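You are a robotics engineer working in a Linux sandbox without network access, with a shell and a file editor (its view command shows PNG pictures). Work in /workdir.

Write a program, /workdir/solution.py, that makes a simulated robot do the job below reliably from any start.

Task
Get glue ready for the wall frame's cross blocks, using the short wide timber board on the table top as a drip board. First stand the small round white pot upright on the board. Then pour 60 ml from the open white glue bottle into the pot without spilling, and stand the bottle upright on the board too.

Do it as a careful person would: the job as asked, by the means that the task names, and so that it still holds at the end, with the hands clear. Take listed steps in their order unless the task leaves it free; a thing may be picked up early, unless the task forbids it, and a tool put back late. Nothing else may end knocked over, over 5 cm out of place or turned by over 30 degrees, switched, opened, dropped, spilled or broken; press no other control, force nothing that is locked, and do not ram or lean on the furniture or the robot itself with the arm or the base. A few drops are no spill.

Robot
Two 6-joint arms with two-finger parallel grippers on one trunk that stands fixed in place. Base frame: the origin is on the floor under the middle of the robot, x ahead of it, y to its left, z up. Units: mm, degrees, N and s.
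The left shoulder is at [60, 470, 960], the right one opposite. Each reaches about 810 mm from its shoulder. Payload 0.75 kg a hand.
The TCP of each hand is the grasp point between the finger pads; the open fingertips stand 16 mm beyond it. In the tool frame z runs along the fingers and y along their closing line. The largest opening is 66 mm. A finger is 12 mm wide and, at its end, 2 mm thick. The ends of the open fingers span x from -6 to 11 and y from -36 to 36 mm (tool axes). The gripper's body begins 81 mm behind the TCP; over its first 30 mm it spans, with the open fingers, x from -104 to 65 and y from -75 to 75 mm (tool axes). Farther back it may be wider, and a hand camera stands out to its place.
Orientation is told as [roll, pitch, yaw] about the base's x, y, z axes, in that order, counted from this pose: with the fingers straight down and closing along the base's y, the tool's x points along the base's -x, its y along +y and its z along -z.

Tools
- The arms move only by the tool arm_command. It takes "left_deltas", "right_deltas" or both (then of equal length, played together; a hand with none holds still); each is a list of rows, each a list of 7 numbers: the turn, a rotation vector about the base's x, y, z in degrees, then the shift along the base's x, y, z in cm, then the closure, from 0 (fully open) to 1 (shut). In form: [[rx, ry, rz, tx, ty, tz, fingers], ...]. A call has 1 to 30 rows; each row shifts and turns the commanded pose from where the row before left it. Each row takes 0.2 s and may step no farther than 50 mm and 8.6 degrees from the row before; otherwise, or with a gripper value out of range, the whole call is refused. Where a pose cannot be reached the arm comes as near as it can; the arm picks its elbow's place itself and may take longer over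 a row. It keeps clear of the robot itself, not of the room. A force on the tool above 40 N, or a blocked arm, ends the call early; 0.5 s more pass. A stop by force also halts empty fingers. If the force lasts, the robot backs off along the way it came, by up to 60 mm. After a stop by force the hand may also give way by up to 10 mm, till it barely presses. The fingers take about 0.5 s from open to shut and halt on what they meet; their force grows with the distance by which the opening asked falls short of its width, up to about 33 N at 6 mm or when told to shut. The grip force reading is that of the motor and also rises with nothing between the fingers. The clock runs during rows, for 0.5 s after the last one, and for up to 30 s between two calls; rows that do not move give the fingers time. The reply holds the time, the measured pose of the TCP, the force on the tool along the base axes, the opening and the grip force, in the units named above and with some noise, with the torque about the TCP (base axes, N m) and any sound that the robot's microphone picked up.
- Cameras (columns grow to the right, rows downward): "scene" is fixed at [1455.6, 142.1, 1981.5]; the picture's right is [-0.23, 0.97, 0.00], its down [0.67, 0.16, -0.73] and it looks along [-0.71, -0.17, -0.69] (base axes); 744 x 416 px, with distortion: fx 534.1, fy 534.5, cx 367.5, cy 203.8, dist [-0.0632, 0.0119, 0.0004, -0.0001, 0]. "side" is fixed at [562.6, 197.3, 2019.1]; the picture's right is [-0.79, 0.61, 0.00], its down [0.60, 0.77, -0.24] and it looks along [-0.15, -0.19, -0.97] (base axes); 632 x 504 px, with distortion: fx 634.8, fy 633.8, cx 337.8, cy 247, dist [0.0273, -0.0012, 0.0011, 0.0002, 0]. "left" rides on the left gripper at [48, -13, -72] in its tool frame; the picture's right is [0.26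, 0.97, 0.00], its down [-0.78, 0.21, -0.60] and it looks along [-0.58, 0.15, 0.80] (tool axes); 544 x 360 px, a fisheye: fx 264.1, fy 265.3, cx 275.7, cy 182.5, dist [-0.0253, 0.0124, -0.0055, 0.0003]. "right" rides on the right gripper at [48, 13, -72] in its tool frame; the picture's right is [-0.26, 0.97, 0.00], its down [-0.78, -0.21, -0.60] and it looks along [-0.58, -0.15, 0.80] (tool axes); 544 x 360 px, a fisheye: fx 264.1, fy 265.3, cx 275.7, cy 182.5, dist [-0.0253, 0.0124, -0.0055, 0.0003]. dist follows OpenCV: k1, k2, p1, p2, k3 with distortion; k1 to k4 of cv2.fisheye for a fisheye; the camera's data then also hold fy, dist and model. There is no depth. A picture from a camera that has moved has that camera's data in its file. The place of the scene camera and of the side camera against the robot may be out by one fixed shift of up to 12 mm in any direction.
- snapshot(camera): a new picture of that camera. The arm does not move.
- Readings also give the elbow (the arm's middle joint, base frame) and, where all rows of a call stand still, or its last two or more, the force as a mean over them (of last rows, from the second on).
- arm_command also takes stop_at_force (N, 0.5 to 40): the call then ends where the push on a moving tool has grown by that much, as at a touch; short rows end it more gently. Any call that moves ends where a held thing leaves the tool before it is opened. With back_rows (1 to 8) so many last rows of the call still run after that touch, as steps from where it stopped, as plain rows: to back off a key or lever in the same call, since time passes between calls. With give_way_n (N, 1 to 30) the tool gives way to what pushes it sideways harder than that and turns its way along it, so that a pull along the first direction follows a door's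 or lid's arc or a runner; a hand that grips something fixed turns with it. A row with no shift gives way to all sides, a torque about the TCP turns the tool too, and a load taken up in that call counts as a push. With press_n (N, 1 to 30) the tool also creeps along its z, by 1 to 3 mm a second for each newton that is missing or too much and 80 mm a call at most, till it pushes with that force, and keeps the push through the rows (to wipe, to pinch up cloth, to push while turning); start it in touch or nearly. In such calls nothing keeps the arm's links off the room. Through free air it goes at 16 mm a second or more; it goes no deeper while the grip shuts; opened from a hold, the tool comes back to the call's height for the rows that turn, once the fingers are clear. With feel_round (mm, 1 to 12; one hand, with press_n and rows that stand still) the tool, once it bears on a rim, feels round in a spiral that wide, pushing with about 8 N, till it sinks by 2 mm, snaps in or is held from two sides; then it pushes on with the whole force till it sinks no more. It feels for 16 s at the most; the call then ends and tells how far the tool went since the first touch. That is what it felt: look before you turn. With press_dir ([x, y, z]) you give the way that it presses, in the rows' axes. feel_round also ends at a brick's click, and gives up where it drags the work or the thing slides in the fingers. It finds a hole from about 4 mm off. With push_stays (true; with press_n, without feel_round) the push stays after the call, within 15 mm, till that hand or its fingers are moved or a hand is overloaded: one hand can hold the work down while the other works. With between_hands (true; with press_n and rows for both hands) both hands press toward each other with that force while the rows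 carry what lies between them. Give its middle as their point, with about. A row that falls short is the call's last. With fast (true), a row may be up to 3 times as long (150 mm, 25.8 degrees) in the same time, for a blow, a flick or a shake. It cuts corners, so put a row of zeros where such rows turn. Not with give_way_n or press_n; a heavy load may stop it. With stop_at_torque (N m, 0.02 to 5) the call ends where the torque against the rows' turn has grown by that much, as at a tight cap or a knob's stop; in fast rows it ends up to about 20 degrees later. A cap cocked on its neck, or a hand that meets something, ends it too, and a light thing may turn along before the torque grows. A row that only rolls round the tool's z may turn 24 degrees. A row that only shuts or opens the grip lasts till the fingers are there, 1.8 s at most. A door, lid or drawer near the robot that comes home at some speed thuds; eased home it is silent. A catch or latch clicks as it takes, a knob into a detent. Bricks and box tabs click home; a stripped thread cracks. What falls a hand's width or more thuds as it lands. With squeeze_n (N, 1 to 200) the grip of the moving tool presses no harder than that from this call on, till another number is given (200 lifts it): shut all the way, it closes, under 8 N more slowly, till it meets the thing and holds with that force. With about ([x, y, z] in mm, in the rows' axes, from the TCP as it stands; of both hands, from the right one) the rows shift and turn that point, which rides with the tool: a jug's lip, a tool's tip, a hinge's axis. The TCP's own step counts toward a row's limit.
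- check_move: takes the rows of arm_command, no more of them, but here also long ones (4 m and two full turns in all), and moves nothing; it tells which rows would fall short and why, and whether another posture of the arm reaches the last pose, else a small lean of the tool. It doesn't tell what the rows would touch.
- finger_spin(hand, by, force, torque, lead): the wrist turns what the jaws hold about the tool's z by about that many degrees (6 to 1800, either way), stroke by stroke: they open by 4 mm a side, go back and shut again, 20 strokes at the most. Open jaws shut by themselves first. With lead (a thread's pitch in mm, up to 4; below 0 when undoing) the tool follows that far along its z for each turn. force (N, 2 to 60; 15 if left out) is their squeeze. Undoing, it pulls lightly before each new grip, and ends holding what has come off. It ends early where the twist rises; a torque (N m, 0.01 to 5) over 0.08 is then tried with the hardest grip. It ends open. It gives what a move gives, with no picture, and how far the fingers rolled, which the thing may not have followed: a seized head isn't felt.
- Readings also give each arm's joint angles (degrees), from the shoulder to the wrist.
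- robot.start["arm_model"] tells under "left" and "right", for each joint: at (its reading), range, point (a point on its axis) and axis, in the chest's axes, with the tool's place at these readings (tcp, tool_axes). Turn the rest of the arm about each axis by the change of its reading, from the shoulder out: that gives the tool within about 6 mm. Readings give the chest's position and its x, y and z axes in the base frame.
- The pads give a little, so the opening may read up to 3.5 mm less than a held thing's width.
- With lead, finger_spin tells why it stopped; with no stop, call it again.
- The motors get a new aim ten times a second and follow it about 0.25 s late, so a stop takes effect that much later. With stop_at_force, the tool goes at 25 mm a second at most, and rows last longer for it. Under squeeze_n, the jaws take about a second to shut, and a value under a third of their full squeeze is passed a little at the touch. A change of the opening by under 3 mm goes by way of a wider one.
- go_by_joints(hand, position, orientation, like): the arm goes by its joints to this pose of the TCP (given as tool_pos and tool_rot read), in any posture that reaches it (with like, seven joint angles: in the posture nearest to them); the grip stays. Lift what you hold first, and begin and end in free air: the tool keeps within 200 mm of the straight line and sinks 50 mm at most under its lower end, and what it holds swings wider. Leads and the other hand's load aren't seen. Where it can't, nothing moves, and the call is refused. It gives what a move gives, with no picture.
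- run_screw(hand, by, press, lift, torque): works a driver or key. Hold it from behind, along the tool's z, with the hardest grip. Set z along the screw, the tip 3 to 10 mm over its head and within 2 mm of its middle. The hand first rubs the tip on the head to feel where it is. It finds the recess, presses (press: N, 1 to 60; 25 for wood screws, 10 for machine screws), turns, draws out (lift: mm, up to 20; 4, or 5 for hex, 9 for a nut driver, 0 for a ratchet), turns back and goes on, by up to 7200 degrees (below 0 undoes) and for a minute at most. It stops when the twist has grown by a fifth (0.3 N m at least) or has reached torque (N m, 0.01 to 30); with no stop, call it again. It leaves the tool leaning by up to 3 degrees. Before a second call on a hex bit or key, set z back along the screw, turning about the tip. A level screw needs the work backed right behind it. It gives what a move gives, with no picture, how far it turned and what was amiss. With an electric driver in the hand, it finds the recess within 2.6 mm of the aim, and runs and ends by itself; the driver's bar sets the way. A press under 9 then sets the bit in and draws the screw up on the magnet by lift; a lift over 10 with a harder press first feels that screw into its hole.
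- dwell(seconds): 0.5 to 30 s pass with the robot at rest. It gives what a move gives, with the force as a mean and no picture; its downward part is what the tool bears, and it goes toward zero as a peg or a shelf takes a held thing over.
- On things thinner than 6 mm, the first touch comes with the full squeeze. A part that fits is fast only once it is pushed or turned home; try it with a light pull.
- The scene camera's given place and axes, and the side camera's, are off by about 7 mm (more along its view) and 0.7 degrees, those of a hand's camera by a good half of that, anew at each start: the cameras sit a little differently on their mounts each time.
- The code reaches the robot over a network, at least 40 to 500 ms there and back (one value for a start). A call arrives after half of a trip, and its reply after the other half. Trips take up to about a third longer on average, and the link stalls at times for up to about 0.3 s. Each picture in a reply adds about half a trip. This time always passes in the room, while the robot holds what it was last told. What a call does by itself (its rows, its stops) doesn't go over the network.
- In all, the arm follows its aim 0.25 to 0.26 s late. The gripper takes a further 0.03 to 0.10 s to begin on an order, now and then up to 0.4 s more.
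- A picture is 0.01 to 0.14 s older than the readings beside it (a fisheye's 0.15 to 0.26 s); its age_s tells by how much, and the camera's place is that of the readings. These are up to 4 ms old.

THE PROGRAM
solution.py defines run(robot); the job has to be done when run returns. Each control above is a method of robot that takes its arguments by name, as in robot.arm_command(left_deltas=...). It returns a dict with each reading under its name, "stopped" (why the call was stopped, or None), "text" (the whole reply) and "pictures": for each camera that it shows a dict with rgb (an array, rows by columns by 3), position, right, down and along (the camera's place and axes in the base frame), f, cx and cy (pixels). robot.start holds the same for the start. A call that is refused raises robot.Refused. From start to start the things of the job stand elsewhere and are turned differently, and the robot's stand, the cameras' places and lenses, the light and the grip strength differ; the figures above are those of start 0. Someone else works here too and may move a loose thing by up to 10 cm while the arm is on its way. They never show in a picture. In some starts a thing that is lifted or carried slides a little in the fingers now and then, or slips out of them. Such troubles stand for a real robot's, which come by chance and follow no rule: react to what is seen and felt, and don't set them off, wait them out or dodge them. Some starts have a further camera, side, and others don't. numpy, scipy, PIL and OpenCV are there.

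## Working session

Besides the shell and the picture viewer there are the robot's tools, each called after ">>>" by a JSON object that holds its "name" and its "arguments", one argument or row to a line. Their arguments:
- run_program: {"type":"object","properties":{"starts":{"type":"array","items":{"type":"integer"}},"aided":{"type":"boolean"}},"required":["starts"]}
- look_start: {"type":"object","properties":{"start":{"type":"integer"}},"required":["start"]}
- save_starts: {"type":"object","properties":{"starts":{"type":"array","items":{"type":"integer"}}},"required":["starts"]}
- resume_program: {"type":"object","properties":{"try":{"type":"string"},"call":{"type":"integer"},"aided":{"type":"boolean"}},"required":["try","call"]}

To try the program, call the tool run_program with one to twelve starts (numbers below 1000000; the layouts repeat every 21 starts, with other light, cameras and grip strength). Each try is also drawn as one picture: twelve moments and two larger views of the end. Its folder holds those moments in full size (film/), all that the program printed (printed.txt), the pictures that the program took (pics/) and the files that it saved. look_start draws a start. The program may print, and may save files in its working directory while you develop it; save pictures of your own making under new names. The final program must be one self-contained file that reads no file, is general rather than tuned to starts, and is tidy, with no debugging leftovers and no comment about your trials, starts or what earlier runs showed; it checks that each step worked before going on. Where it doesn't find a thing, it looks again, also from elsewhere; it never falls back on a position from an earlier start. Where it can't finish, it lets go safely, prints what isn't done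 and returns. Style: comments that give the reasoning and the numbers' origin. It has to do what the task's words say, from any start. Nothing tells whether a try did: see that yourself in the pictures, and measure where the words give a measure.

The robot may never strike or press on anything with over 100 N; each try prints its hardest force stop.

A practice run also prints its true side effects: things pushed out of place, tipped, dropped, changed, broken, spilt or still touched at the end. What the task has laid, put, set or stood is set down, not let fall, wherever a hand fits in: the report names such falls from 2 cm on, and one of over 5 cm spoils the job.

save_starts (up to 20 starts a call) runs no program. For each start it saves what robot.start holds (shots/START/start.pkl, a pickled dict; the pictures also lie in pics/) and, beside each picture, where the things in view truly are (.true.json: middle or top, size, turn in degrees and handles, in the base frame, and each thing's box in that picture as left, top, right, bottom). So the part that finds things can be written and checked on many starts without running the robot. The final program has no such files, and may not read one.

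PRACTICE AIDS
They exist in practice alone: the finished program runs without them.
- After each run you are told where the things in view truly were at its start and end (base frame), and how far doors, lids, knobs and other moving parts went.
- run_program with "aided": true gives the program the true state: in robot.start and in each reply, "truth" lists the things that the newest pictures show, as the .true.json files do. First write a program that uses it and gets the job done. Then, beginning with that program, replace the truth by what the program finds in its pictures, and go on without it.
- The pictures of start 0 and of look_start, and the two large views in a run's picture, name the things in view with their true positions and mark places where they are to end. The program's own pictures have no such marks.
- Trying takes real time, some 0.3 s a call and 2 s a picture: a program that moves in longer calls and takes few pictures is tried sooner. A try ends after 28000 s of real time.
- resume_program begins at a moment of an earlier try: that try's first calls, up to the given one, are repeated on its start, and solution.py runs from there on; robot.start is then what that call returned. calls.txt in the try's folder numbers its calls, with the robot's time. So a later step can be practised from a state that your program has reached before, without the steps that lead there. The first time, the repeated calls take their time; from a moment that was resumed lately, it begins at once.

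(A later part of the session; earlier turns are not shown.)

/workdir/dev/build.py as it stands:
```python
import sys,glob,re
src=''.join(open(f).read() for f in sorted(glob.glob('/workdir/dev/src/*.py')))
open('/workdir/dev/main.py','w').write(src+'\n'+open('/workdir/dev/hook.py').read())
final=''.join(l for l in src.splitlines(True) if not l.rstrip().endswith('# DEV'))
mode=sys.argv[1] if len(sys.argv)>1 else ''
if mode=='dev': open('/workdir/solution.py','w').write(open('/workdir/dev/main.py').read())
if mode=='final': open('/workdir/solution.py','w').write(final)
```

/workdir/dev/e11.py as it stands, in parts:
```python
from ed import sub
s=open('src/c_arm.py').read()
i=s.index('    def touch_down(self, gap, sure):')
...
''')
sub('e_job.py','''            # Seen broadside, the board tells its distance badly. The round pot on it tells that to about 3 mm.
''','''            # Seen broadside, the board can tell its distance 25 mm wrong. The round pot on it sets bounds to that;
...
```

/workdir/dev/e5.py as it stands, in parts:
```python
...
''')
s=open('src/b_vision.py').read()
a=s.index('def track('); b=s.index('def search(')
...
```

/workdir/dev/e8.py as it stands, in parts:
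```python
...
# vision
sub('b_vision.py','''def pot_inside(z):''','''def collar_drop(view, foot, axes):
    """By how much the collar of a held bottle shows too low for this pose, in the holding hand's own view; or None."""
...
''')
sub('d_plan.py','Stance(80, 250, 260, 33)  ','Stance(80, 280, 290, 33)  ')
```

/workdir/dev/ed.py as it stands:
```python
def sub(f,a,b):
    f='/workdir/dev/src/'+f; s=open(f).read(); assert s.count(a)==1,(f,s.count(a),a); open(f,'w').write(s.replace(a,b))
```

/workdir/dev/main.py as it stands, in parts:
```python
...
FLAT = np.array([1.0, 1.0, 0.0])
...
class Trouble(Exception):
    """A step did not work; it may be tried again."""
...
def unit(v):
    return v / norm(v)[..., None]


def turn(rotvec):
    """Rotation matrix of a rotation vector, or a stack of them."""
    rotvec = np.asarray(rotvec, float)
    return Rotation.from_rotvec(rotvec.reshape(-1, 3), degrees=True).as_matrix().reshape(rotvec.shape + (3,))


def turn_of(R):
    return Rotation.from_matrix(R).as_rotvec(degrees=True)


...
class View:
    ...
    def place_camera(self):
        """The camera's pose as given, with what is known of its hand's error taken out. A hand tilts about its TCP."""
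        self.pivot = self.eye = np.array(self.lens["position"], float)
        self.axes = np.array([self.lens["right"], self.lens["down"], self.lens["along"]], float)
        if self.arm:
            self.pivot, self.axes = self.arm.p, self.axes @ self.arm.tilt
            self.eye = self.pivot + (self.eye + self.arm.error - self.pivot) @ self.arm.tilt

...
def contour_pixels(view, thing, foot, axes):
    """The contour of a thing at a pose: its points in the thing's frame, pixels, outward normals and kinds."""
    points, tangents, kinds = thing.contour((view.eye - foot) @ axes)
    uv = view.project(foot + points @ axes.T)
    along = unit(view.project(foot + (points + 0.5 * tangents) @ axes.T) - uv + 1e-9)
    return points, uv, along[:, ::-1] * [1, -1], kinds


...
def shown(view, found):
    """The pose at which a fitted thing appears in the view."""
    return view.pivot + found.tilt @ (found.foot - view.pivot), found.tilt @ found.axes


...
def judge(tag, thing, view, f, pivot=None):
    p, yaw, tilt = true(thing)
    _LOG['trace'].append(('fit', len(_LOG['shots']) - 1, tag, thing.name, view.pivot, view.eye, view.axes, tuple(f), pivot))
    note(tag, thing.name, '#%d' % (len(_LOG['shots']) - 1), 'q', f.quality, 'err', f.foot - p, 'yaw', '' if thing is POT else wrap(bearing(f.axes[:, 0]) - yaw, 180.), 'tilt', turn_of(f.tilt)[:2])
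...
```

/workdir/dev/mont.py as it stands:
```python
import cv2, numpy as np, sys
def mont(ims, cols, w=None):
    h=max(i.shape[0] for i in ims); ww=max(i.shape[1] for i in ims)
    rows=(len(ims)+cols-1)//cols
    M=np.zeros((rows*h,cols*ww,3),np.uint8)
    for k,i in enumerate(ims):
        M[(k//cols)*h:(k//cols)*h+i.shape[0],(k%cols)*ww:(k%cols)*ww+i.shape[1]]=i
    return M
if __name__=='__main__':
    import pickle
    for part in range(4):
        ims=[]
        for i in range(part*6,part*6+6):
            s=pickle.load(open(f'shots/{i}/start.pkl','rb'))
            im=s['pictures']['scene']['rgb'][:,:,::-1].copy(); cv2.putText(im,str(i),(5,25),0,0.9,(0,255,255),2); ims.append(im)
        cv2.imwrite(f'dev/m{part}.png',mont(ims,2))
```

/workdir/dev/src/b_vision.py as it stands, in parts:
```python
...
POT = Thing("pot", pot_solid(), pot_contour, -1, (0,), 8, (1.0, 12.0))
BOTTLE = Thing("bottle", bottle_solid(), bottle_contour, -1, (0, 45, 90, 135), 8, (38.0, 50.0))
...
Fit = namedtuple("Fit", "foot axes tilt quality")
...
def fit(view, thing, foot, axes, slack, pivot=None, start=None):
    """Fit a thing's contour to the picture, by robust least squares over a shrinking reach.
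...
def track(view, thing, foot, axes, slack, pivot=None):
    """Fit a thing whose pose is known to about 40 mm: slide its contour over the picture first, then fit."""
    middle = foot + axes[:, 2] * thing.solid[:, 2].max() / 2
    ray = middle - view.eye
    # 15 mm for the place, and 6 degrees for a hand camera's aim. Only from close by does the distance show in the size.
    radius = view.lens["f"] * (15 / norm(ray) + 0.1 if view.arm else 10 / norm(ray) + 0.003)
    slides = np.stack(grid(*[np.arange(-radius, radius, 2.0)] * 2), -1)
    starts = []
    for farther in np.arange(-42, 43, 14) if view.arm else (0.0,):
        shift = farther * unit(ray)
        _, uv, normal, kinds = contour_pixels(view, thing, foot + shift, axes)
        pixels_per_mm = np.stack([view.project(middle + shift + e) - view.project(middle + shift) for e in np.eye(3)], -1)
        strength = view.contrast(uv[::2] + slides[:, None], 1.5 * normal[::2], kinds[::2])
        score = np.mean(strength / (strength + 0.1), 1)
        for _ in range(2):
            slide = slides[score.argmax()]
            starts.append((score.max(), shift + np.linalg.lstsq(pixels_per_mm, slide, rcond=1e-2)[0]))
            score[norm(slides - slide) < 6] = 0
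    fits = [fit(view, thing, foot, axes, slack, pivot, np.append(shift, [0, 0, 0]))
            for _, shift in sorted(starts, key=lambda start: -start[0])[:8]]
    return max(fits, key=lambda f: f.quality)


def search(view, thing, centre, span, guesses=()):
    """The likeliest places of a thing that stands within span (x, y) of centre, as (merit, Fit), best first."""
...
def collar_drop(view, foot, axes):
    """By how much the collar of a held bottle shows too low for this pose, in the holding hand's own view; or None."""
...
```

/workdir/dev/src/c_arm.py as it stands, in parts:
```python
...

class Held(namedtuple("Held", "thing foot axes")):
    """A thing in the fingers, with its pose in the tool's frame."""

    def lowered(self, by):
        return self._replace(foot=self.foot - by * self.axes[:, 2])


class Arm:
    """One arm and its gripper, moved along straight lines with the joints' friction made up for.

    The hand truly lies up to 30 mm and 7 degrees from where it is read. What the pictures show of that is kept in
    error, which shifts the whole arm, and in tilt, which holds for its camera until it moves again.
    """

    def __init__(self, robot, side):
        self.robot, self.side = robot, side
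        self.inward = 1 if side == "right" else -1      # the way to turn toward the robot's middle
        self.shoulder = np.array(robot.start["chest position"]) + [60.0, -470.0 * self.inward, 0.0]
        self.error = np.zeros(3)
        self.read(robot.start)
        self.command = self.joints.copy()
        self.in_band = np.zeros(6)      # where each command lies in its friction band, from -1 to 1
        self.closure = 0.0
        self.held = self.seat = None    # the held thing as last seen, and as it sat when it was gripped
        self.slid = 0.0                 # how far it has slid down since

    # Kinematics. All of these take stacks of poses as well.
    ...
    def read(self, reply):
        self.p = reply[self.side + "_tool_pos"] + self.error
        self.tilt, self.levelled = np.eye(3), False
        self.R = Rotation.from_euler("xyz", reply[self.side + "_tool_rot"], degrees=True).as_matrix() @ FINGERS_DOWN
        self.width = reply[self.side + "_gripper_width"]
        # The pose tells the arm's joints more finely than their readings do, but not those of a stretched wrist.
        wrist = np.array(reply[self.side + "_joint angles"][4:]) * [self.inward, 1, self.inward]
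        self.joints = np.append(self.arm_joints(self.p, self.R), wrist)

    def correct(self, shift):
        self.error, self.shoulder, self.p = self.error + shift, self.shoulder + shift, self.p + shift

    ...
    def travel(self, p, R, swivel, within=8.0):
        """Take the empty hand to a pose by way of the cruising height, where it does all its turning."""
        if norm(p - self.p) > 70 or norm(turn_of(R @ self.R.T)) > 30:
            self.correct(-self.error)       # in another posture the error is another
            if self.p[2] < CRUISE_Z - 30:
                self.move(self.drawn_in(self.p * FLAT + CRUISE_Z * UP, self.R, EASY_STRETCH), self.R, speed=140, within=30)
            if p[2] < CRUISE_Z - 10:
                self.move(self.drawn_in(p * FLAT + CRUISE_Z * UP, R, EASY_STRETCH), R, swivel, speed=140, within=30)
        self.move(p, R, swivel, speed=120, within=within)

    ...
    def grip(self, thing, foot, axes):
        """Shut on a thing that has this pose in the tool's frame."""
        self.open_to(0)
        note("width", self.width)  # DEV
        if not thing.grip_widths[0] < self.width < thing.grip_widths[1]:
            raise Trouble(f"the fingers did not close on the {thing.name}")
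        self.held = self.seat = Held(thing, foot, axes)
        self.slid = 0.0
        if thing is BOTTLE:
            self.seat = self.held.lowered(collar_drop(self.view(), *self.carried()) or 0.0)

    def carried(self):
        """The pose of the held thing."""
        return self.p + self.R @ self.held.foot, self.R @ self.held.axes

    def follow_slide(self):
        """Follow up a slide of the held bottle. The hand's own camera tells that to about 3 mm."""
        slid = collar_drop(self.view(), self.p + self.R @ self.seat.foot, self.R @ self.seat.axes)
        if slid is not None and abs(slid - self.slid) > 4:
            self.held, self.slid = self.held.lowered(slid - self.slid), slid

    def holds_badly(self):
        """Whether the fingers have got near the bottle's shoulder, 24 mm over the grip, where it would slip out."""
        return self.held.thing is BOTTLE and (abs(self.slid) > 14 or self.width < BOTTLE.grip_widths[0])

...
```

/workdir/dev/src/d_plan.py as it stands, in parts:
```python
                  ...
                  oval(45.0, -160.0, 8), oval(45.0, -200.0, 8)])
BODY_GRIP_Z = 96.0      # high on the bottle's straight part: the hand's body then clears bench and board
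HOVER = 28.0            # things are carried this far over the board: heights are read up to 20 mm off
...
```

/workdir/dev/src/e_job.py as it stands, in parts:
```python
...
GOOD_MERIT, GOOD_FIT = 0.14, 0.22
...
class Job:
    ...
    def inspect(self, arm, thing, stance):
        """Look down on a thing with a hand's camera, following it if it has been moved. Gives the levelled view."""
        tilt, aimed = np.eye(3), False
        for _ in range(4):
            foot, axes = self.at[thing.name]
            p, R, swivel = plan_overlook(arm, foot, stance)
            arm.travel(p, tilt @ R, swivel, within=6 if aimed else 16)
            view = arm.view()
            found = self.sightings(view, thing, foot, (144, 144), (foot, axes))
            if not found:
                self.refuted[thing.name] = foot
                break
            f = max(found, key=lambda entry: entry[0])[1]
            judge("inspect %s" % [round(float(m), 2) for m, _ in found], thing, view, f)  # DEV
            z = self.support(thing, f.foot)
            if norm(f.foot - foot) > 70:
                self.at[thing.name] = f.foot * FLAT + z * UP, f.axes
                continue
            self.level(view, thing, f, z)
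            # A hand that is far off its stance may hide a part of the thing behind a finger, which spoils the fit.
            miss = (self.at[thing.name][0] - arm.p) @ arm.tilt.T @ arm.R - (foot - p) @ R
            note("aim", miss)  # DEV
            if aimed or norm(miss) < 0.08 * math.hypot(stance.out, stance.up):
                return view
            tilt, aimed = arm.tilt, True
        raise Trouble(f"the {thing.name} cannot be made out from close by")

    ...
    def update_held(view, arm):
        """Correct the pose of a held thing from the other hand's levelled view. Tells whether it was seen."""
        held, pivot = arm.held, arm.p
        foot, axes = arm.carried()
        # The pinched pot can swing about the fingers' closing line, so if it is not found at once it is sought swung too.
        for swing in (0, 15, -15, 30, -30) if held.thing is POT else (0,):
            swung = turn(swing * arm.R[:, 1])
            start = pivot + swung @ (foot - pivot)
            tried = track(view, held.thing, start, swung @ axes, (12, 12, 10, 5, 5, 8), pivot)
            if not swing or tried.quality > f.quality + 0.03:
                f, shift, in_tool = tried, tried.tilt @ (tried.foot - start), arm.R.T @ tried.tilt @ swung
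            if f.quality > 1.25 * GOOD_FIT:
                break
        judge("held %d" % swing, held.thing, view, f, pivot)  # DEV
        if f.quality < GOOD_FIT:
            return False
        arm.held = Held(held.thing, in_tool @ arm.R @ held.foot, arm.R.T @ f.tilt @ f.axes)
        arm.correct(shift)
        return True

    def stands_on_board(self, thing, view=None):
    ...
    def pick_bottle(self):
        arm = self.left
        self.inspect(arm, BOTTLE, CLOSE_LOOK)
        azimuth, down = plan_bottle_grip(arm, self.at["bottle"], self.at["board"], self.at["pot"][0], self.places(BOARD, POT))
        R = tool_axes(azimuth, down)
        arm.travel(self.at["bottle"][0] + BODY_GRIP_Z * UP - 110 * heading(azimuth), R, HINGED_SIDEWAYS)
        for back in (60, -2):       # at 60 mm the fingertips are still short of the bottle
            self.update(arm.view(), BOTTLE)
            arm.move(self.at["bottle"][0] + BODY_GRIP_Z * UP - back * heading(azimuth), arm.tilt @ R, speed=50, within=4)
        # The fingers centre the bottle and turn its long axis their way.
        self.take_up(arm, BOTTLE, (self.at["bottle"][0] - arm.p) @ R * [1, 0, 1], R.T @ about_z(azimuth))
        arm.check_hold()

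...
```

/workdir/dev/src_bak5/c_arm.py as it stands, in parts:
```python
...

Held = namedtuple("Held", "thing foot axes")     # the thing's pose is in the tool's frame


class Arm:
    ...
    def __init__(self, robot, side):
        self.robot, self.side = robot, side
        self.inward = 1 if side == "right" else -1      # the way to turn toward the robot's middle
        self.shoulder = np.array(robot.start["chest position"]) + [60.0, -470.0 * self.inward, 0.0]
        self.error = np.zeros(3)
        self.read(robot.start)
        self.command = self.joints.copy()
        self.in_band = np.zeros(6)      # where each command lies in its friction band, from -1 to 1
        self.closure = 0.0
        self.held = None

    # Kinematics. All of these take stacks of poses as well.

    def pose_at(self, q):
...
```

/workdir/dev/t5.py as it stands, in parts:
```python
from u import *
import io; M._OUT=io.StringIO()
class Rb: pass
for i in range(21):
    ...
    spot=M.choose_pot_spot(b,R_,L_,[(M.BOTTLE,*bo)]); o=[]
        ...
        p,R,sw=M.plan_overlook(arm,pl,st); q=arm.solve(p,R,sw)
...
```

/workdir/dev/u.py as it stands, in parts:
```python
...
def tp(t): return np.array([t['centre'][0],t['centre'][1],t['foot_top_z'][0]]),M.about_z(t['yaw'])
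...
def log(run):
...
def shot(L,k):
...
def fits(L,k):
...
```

```bash
cd /workdir/dev; cat > e12.py <<'E'
from ed import sub
sub('c_arm.py','''    The hand truly lies up to 30 mm and 7 degrees from where it is read. What the pictures show of that is kept in
    error, which shifts the whole arm, and in tilt, which holds for its camera until it moves again.
''','''    The hand truly lies up to 30 mm and 8 degrees from where it is read. What the pictures show of that is kept in
    error, which shifts the whole arm, and in tilt, which turns its camera. Both hold while the posture stays similar.
''')
sub('c_arm.py','''        self.error = np.zeros(3)
        self.read(robot.start)''','''        self.error, self.tilt = np.zeros(3), np.eye(3)
        self.read(robot.start)''')
sub('c_arm.py','''        self.tilt, self.levelled = np.eye(3), False
''','''        self.levelled = False           # whether error and tilt have been found since the arm last moved
''')
sub('c_arm.py','''            self.correct(-self.error)       # in another posture the error is another
''','''            self.correct(-self.error)
            self.tilt = np.eye(3)
''')
sub('c_arm.py','''        self.held = self.seat = None    # the held thing as last seen, and as it sat when it was gripped
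        self.slid = 0.0                 # how far it has slid down since
''','''        self.held = None
        self.seat = None                # the bottle's pose in the own camera's frame, as it sat when it was gripped
        self.slid = 0.0                 # how far it has slid down since
''')
sub('c_arm.py','''        self.held = self.seat = Held(thing, foot, axes)
        self.slid = 0.0
        if thing is BOTTLE:
            self.seat = self.held.lowered(collar_drop(self.view(), *self.carried()) or 0.0)
''','''        if thing is BOTTLE:
            view, foot_at, axes_at = self.view(), self.p + self.tilt.T @ self.R @ foot, self.tilt.T @ self.R @ axes
            drop = collar_drop(view, foot_at, axes_at) or 0.0
            if drop > 8:        # good grips read up to 2
                raise Trouble("the fingers are too high on the bottle or too short of it")
            self.seat = view.axes @ (foot_at - drop * axes_at[:, 2] - view.eye), view.axes @ axes_at
        self.held, self.slid = Held(thing, foot, axes), 0.0
''')
sub('c_arm.py','''        slid = collar_drop(self.view(), self.p + self.R @ self.seat.foot, self.R @ self.seat.axes)
        if slid is not None and abs(slid - self.slid) > 4:
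            self.held, self.slid = self.held.lowered(slid - self.slid), slid
''','''        view = self.view()
        slid = collar_drop(view, view.eye + self.seat[0] @ view.axes, view.axes.T @ self.seat[1])
        if slid is not None and abs(slid - self.slid) > 3:
            self.held = self.held._replace(foot=self.held.foot - (slid - self.slid) * self.held.axes[:, 2])
            self.slid = slid
''')
sub('c_arm.py','''        """Whether the fingers have got near the bottle's shoulder, 24 mm over the grip, where it would slip out."""
        return self.held.thing is BOTTLE and (abs(self.slid) > 14 or''','''        """Whether the upper edge of the fingers has got near the bottle's shoulder, where it would slip out."""
        return self.held.thing is BOTTLE and (abs(self.slid) > 12 or''')
sub('c_arm.py','''
class Held(namedtuple("Held", "thing foot axes")):
    """A thing in the fingers, with its pose in the tool's frame."""

    def lowered(self, by):
        return self._replace(foot=self.foot - by * self.axes[:, 2])
''','''Held = namedtuple("Held", "thing foot axes")     # the thing's pose is in the tool's frame
''')
sub('d_plan.py','''BODY_GRIP_Z = 96.0      # high on the bottle's straight part: the hand's body then clears bench and board''','''BODY_GRIP_Z = 90.0      # well under the bottle's shoulder, yet so high that the hand's body clears bench and board''')
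sub('e_job.py','for back in (60, -2): ','for back in (60, -4): ')
sub('e_job.py','''        arm.held = Held(held.thing, in_tool @ arm.R @ held.foot, arm.R.T @ f.tilt @ f.axes)
        arm.correct(shift)
''','''        arm.held = Held(held.thing, in_tool @ arm.R @ held.foot, arm.R.T @ f.tilt @ f.axes)
        # From this far, blur makes the small white pot look about 2 % too large, and so too near.
        arm.correct(shift + (0.02 * (f.foot - view.eye) if held.thing is POT else 0))
''')
sub('b_vision.py','''    return max(fits, key=lambda f: f.quality)


def search''','''    best = max(fits, key=lambda f: f.quality)
    if thing is BOTTLE and view.arm and slack[3] > 3:       # it is tall, so a roll of the picture takes its ends out of reach
        lever = middle - (view.pivot if pivot is None else pivot)
        for tilt in np.outer([-6, 6], unit(ray * FLAT)):
            shift = best.foot - foot + (best.tilt - turn(tilt)) @ lever
            fits.append(fit(view, thing, foot, axes, slack, pivot, [*shift, *tilt[:2], 0]))
    return max(fits, key=lambda f: f.quality)


def search''')
E
python3 e12.py; python3 build.py; cat > o5.py <<'E'
from u import *
L=log('024_start11')
for k in (16,17,26,27):
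    v=shot(L,k); e=[e for e in L['trace'] if e[0]=='fit' and e[1]==k][0]; v.pivot,v.eye,v.axes=e[4:7]
    p,R=tp(L['shots'][k]['truth']['glue bottle'])
    f=M.track(v,M.BOTTLE,p+[8,8,0],R,(15,15,10,4,4,6)); print(k,f.foot-p,M.turn_of(f.tilt),f.quality)
E
python3 o5.py; python3 t5.py 2>&1 | tail -25
```

```text
16 [14.7 32.2  3. ] [-7.5  0.3  0. ] 0.4265789298104869
17 [-2.3 12.4  1.6] [-3.1  0.6  0. ] 0.22982773270376833
26 [14.1 30.7  2.9] [-7.4  0.3  0. ] 0.4473869121495343
27 [-1.7 11.5  1.3] [-3.9  1.1  0. ] 0.2625854755061079
0 t20 s428 c0.0 [-76  56 -95] | t20 s410 c0.0 [ 64  44 102] | t20 s360 c0.0 [-65  50 -98] | t20 s518 c0.0 [84 33 89] | t20 s550 c0.0 [ 65  47 112]
1 t20 s491 c0.0 [ -73   49 -102] | t20 s422 c0.0 [ 63  43 103] | t20 s381 c0.0 [ -65   47 -100] | t20 s470 c0.0 [93 34 78] | t20 s446 c0.0 [76 53 97]
2 t20 s421 c0.0 [-77  57 -95] | t20 s435 c0.0 [ 62  42 104] | t20 s387 c0.0 [ -65   46 -100] | t20 s476 c0.0 [92 34 79] | t20 s480 c0.0 [ 74  49 100]
3 t20 s503 c0.0 [ -72   48 -103] | t20 s361 c0.0 [65 50 98] | t20 s432 c0.0 [ -63   43 -104] | t20 s445 c0.0 [95 35 74] | t20 s428 c0.0 [76 56 95]
4 t20 s440 c0.0 [-76  54 -96] | t20 s397 c0.0 [ 64  45 101] | t20 s424 c0.0 [ -63   43 -103] | t20 s506 c0.0 [87 33 86] | t20 s533 c0.0 [ 68  47 109]
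5 t20 s424 c0.0 [-76  56 -95] | t20 s534 c0.0 [ 51  43 120] | t20 s398 c0.0 [ -64   45 -101] | t20 s475 c0.0 [92 34 79] | t20 s490 c0.0 [ 73  49 101]
6 t20 s548 c0.0 [ -66   47 -112] | t20 s351 c0.0 [65 51 98] | t20 s474 c0.0 [ -59   41 -110] | t20 s265 c0.0 [90 54 72] | t20 s356 c0.0 [77 81 91]
7 t20 s501 c0.0 [ -72   48 -103] | t20 s360 c0.0 [65 50 98] | t20 s401 c0.0 [ -64   45 -101] | t20 s391 c0.0 [99 39 69] | t20 s439 c0.0 [76 54 96]
8 t20 s463 c0.0 [-75  51 -98] | t20 s443 c0.0 [ 62  42 105] | t20 s412 c0.0 [ -64   44 -102] | t20 s430 c0.0 [97 36 72] | t20 s446 c0.0 [76 53 97]
9 t20 s554 c0.0 [ -64   47 -113] | t20 s461 c0.0 [ 60  42 108] | t20 s422 c0.0 [ -63   43 -103] | t20 s455 c0.0 [94 35 76] | t20 s497 c0.0 [ 72  48 102]
10 t20 s484 c0.0 [ -73   49 -101] | t20 s416 c0.0 [ 64  43 103] | t20 s418 c0.0 [ -63   43 -103] | t20 s502 c0.0 [87 33 85] | t20 s538 c0.0 [ 67  47 110]
11 t20 s421 c0.0 [-77  57 -95] | t20 s449 c0.0 [ 61  42 106] | t20 s346 c0.0 [-65  52 -97] | t20 s475 c0.0 [92 34 79] | t20 s491 c0.0 [ 73  49 101]
12 t20 s382 c0.0 [-77  67 -93] | t20 s435 c0.0 [ 62  42 104] | t20 s453 c0.0 [ -61   42 -107] | t20 s500 c0.0 [88 33 84] | t20 s529 c0.0 [ 68  47 108]
13 t20 s519 c0.0 [ -70   47 -106] | t20 s358 c0.0 [65 50 98] | t20 s462 c0.0 [ -60   41 -108] | t20 s394 c0.0 [99 38 69] | t20 s440 c0.0 [76 54 96]
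14 t20 s526 c0.0 [ -69   47 -107] | t20 s341 c0.0 [65 54 97] | t20 s430 c0.0 [ -63   43 -104] | t20 s476 c0.0 [92 34 79] | t20 s468 c0.0 [74 51 99]
15 t20 s541 c0.0 [ -67   47 -110] | t20 s342 c0.0 [65 53 97] | t20 s389 c0.0 [ -65   46 -100] | t20 s397 c0.0 [99 38 69] | t20 s435 c0.0 [76 54 96]
16 t20 s428 c0.0 [-76  56 -95] | t20 s387 c0.0 [ 65  46 100] | t20 s346 c0.0 [-65  52 -97] | t20 s480 c0.0 [91 34 80] | t20 s499 c0.0 [ 72  48 103]
17 t20 s497 c0.0 [ -72   48 -102] | t20 s443 c0.0 [ 62  42 105] | t20 s397 c0.0 [ -64   45 -101] | t20 s457 c0.0 [94 35 76] | t20 s436 c0.0 [76 54 96]
18 t20 s533 c0.0 [ -68   47 -109] | t20 s343 c0.0 [65 53 97] | t20 s423 c0.0 [ -63   43 -103] | t20 s416 c0.0 [98 37 71] | t20 s386 c0.0 [77 66 93]
19 t20 s431 c0.0 [-76  55 -95] | t20 s438 c0.0 [ 62  42 105] | t20 s427 c0.0 [ -63   43 -104] | t20 s513 c0.0 [85 33 88] | t20 s541 c0.0 [ 67  47 110]
20 t20 s457 c0.0 [-75  52 -98] | t20 s438 c0.0 [ 62  42 105] | t20 s424 c0.0 [ -63   43 -103] | t20 s510 c0.0 [86 33 87] | t20 s546 c0.0 [ 66  47 111]
```

```bash
cd /workdir/dev; cat > o5.py <<'E'
from u import *
L=log('024_start11'); ims=[]
for k in (17,27):
    v=shot(L,k); e=[e for e in L['trace'] if e[0]=='fit' and e[1]==k][0]; v.pivot,v.eye,v.axes=e[4:7]
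    p,R=tp(L['shots'][k]['truth']['glue bottle'])
    T=M.turn([-7.4,0.4,0]); v.axes=v.axes@T; v.eye=v.pivot+(v.eye-v.pivot)@T
    f=M.track(v,M.BOTTLE,p+[5,5,0],R,(15,15,10,4,4,6)); print(k,f.foot-p,M.turn_of(f.tilt),f.quality)
    im=v.lens['rgb'][:,:,::-1].copy(); im=(im*(0.4+0.6*v.gain[...,None])).astype(np.uint8); im[v.free<0.5]//=2; im[...,2][v.free<0.5]+=60; im=cv2.resize(im,None,fx=1.5,fy=1.5)
    _,uv,n,kd=M.contour_pixels(v,M.BOTTLE,*M.shown(v,f))
    for a in uv: cv2.circle(im,(int(a[0]*1.5),int(a[1]*1.5)),1,(0,255,0),-1)
    ims.append(im)
cv2.imwrite('v.png',mont(ims,2))
E
python3 o5.py
```

```text
17 [-0.1  5.7  0.9] [-0.4  0.   0. ] 0.3980500513438956
27 [5.3 3.9 3.6] [-0.6 -0.1  0. ] 0.37987472182343085
```

View /workdir/dev/v.png

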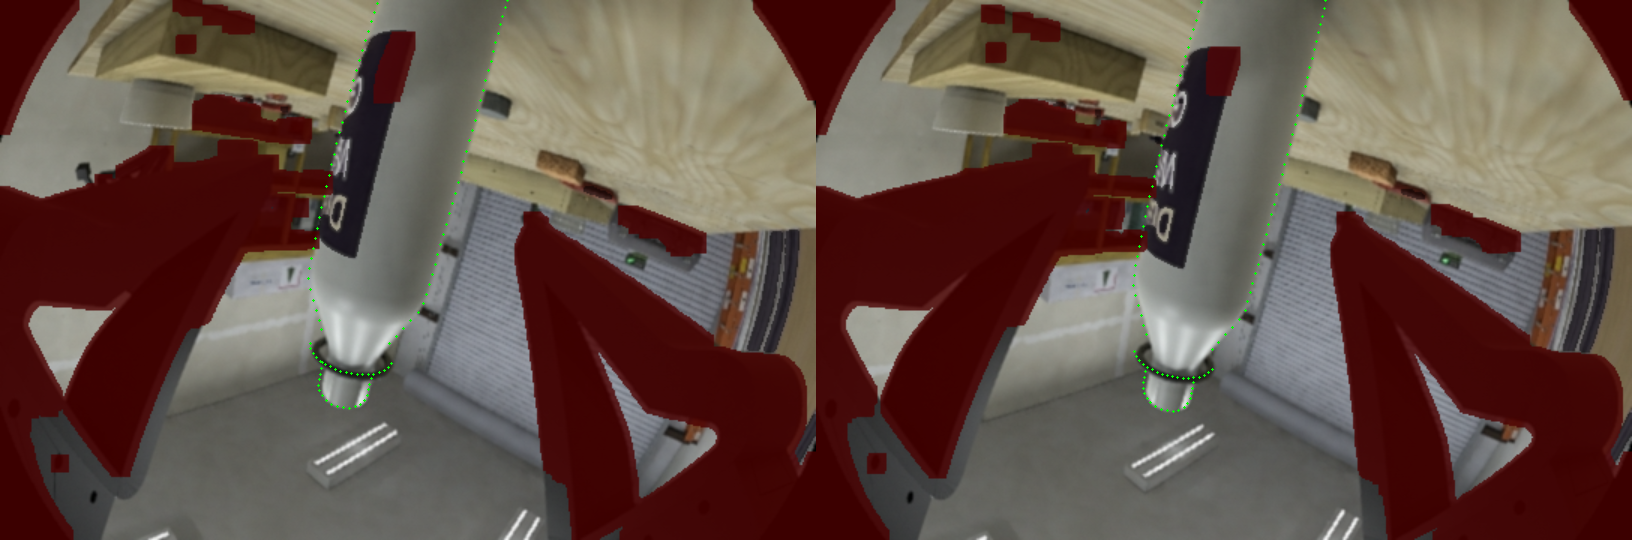

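```bash
cd /workdir/dev; python3 - <<'E'
s=open('src/b_vision.py').read()
i=s.index('    best = max(fits, key=lambda f: f.quality)\n    if thing is BOTTLE and view.arm'); j=s.index('    return max(fits, key=lambda f: f.quality)\n\n\ndef search')
open('src/b_vision.py','w').write(s[:i]+s[j:])
E
python3 build.py; cat > o6.py <<'E'
from u import *
for run,ks in (('024_start11',(16,17,26,27)),('024_start10',(17,18)),('024_start16',(15,16))):
  L=log(run)
  for k in ks:
   for extra in (0,3):
    v=shot(L,k); e=[e for e in L['trace'] if e[0]=='fit' and e[1]==k][0]; v.pivot,v.eye,v.axes=e[4:7]
    p,R=tp(L['shots'][k]['truth']['glue bottle']); f0=M.Fit(*e[7]); p=p+[8,8,0]
    def tilt(T): v.axes=v.axes@T; v.eye=v.pivot+(v.eye-v.pivot)@T
    tot=M.turn([extra*(1 if run!='024_start16' else -1),0,0]); tilt(tot); o=[]
    for _ in range(3):
        f=M.track(v,M.BOTTLE,p,R,(15,15,10,4,4,6)); tilt(f.tilt); tot=tot@f.tilt; o.append('%s %.2f'%(M.turn_of(tot)[:2],f.quality))
    print(run,k,extra,o)
E
python3 o6.py
```

```text
024_start11 16 0 ['[-7.5  0.3] 0.43', '[-7.8 -0.2] 0.43', '[-7.9 -0.4] 0.43']
024_start11 16 3 ['[-4.5  1.2] 0.29', '[-7.6  0.1] 0.43', '[-7.8 -0.2] 0.43']
024_start11 17 0 ['[-1.6 -0.4] 0.23', '[-7.6  0.8] 0.40', '[-7.8  0.4] 0.40']
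024_start11 17 3 ['[-1.  -1.2] 0.22', '[-1.8 -0.4] 0.23', '[-8.3 -1.6] 0.34']
024_start11 26 0 ['[-7.4  0.3] 0.45', '[-7.6 -0. ] 0.44', '[-7.7 -0.2] 0.44']
024_start11 26 3 ['[-7.4  0.4] 0.43', '[-7.6  0. ] 0.44', '[-7.7 -0.2] 0.44']
024_start11 27 0 ['[-1.7 -0.1] 0.24', '[-8.4 -1.8] 0.34', '[-8.1  0.1] 0.38']
024_start11 27 3 ['[-1.4  0.3] 0.23', '[-8.3 -1.7] 0.34', '[-8.1  0.1] 0.38']
024_start10 17 0 ['[-3.2 -1.4] 0.38', '[-3.2 -1.3] 0.38', '[-3.2 -1.3] 0.38']
024_start10 17 3 ['[-2.8 -1.5] 0.38', '[-3.2 -1.3] 0.38', '[-3.2 -1.3] 0.38']
024_start10 18 0 ['[-3. -2.] 0.43', '[-3. -2.] 0.43', '[-3. -2.] 0.43']
024_start10 18 3 ['[-2.7 -2. ] 0.43', '[-3. -2.] 0.43', '[-3. -2.] 0.43']
024_start16 15 0 ['[1.6 2.5] 0.35', '[1.6 2.5] 0.35', '[1.5 2.5] 0.35']
024_start16 15 3 ['[0.3 3.5] 0.35', '[1.4 2.6] 0.35', '[1.5 2.5] 0.35']
024_start16 16 0 ['[1.1 2.5] 0.34', '[1.2 2.5] 0.35', '[1.1 2.5] 0.35']
024_start16 16 3 ['[0.5 2.9] 0.34', '[0.8 2.7] 0.34', '[1.  2.6] 0.35']
```

```bash
cd /workdir/dev; cat > e13.py <<'E'
from ed import sub
sub('e_job.py','''        foot, axes = self.at[thing.name]
        f = track(view, thing, foot, axes, (15, 15, 1.5, 0.4, 0.4, 6) if view.arm.levelled else (15, 15, 10, 4, 4, 6))
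        judge("update", thing, view, f)  # DEV
''','''        arm, (foot, axes) = view.arm, self.at[thing.name]
        for passes_left in (2, 1, 0):
            f = track(view, thing, foot, axes, (15, 15, 1.5, 0.4, 0.4, 6) if arm.levelled else (15, 15, 10, 4, 4, 6))
            judge("update", thing, view, f)  # DEV
            if arm.levelled or f.quality > 1.5 * GOOD_FIT or not passes_left:
                break
            arm.tilt = arm.tilt @ f.tilt        # a tilt of over 6 degrees is only found by stages
            view.place_camera()
''')
E
python3 e13.py; python3 build.py dev
```

```text
(no output)
```

>>> {"name": "run_program", "arguments": {
  "starts": [11,15,1,3,10,6],
  "aided": true
}}

```text
start 11: the program ran to its end; ended at 241 s after 157 calls; force stops 0; side effects: none; picture: runs/025_start11/film.png
truly, at the start (base frame, mm): glue pot middle [639.0, -244.0, 923.0], turned -89.0 degrees; dusty timber offcut middle [537.0, 76.0, 919.0], turned 89.0 degrees; glue bottle middle [521.0, 363.0, 984.0], turned -38.0 degrees
truly, at the end (base frame, mm): glue pot middle [532.0, 23.0, 961.0], turned -92.0 degrees; dusty timber offcut middle [537.0, 76.0, 919.0], turned 89.0 degrees; glue bottle middle [544.0, 138.0, 1022.0], turned -17.0 degrees
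truly, parts that move: clamp screw turns from 0 (shut) to 5400 (open) degrees: 0 at the start, 0 to 0 on the way, 0 at the end; clamp pad slides from 0 (shut) to 60 (open) mm: 0 at the start, 0 to 0 on the way, 0 at the end
Done: pot and bottle stand on the board, with 59 ml of glue in the pot.

start 15: the program ran to its end; ended at 265 s after 140 calls; force stops 0; side effects: none; picture: runs/025_start15/film.png
truly, at the start (base frame, mm): glue pot middle [523.0, -407.0, 923.0], turned 57.0 degrees; dusty timber offcut middle [595.0, -114.0, 919.0], turned 155.0 degrees; glue bottle middle [521.0, 188.0, 984.0], turned -11.0 degrees
truly, at the end (base frame, mm): glue pot middle [578.0, -101.0, 961.0], turned 96.0 degrees; dusty timber offcut middle [595.0, -114.0, 919.0], turned 155.0 degrees; glue bottle middle [493.0, -106.0, 1022.0], turned -41.0 degrees
truly, parts that move: clamp screw turns from 0 (shut) to 5400 (open) degrees: 0 at the start, 0 to 0 on the way, 0 at the end; clamp pad slides from 0 (shut) to 60 (open) mm: 0 at the start, 0 to 0 on the way, 0 at the end
Done: pot and bottle stand on the board, with 61 ml of glue in the pot.

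start 1: the program ran to its end; ended at 293 s after 172 calls; force stops 0; side effects: none; picture: runs/025_start1/film.png
truly, at the start (base frame, mm): glue pot middle [628.0, -324.0, 923.0], turned 37.0 degrees; dusty timber offcut middle [568.0, -49.0, 919.0], turned -20.0 degrees; glue bottle middle [527.0, 220.0, 984.0], turned -114.0 degrees
truly, at the end (base frame, mm): glue pot middle [586.0, -55.0, 961.0], turned 95.0 degrees; dusty timber offcut middle [568.0, -49.0, 919.0], turned -20.0 degrees; glue bottle middle [482.0, -41.0, 1022.0], turned -37.0 degrees
truly, parts that move: clamp screw turns from 0 (shut) to 5400 (open) degrees: 0 at the start, 0 to 0 on the way, 0 at the end; clamp pad slides from 0 (shut) to 60 (open) mm: 0 at the start, 0 to 0 on the way, 0 at the end
Done: pot and bottle stand on the board, with 59 ml of glue in the pot.

start 3: the program ran to its end; ended at 286 s after 151 calls; force stops 0; side effects: none; picture: runs/025_start3/film.png
truly, at the start (base frame, mm): glue pot middle [535.0, -322.0, 923.0], turned -22.0 degrees; dusty timber offcut middle [556.0, -82.0, 919.0], turned 1.0 degrees; glue bottle middle [591.0, 192.0, 984.0], turned -28.0 degrees
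truly, at the end (base frame, mm): glue pot middle [566.0, -72.0, 961.0], turned -15.0 degrees; dusty timber offcut middle [556.0, -82.0, 919.0], turned 1.0 degrees; glue bottle middle [470.0, -100.0, 1022.0], turned -38.0 degrees
truly, parts that move: clamp screw turns from 0 (shut) to 5400 (open) degrees: 0 at the start, 0 to 0 on the way, 0 at the end
Done: pot and bottle stand on the board, with 59 ml of glue in the pot.

start 10: the program ran to its end; ended at 390 s after 228 calls; force stops 0; side effects: none; picture: runs/025_start10/film.png
truly, at the start (base frame, mm): glue pot middle [599.0, -259.0, 923.0], turned -3.0 degrees; dusty timber offcut middle [645.0, 58.0, 919.0], turned -169.0 degrees; glue bottle middle [590.0, 232.0, 984.0], turned 28.0 degrees
truly, at the end (base frame, mm): glue pot middle [558.0, 20.0, 961.0], turned 56.0 degrees; dusty timber offcut middle [645.0, 58.0, 919.0], turned -169.0 degrees; glue bottle middle [650.0, 72.0, 1022.0], turned -43.0 degrees
truly, parts that move: clamp screw turns from 0 (shut) to 5400 (open) degrees: 0 at the start, 0 to 0 on the way, 0 at the end; clamp pad slides from 0 (shut) to 60 (open) mm: 0 at the start, 0 to 0 on the way, 0 at the end
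Trouble: the bottle has slid in the fingers.
Done: pot and bottle stand on the board, with 63 ml of glue in the pot.

start 6: the program ran to its end; ended at 229 s after 150 calls; force stops 0; side effects: none; picture: runs/025_start6/film.png
truly, at the start (base frame, mm): glue pot middle [536.0, -396.0, 923.0], turned 151.0 degrees; dusty timber offcut middle [463.0, -222.0, 919.0], turned 3.0 degrees; glue bottle middle [523.0, 10.0, 984.0], turned 130.0 degrees; glue bottle cap middle [550.0, -100.0, 908.0], turned -90.0 degrees
truly, at the end (base frame, mm): glue pot middle [375.0, -179.0, 961.0], turned 179.0 degrees; dusty timber offcut middle [463.0, -222.0, 919.0], turned 3.0 degrees; glue bottle middle [470.0, -199.0, 1022.0], turned 107.0 degrees
truly, parts that move: clamp screw turns from 0 (shut) to 5400 (open) degrees: 0 at the start, 0 to 0 on the way, 0 at the end; clamp pad slides from 0 (shut) to 60 (open) mm: 0 at the start, 0 to 0 on the way, 0 at the end
Done: pot and bottle stand on the board, with 60 ml of glue in the pot.
```

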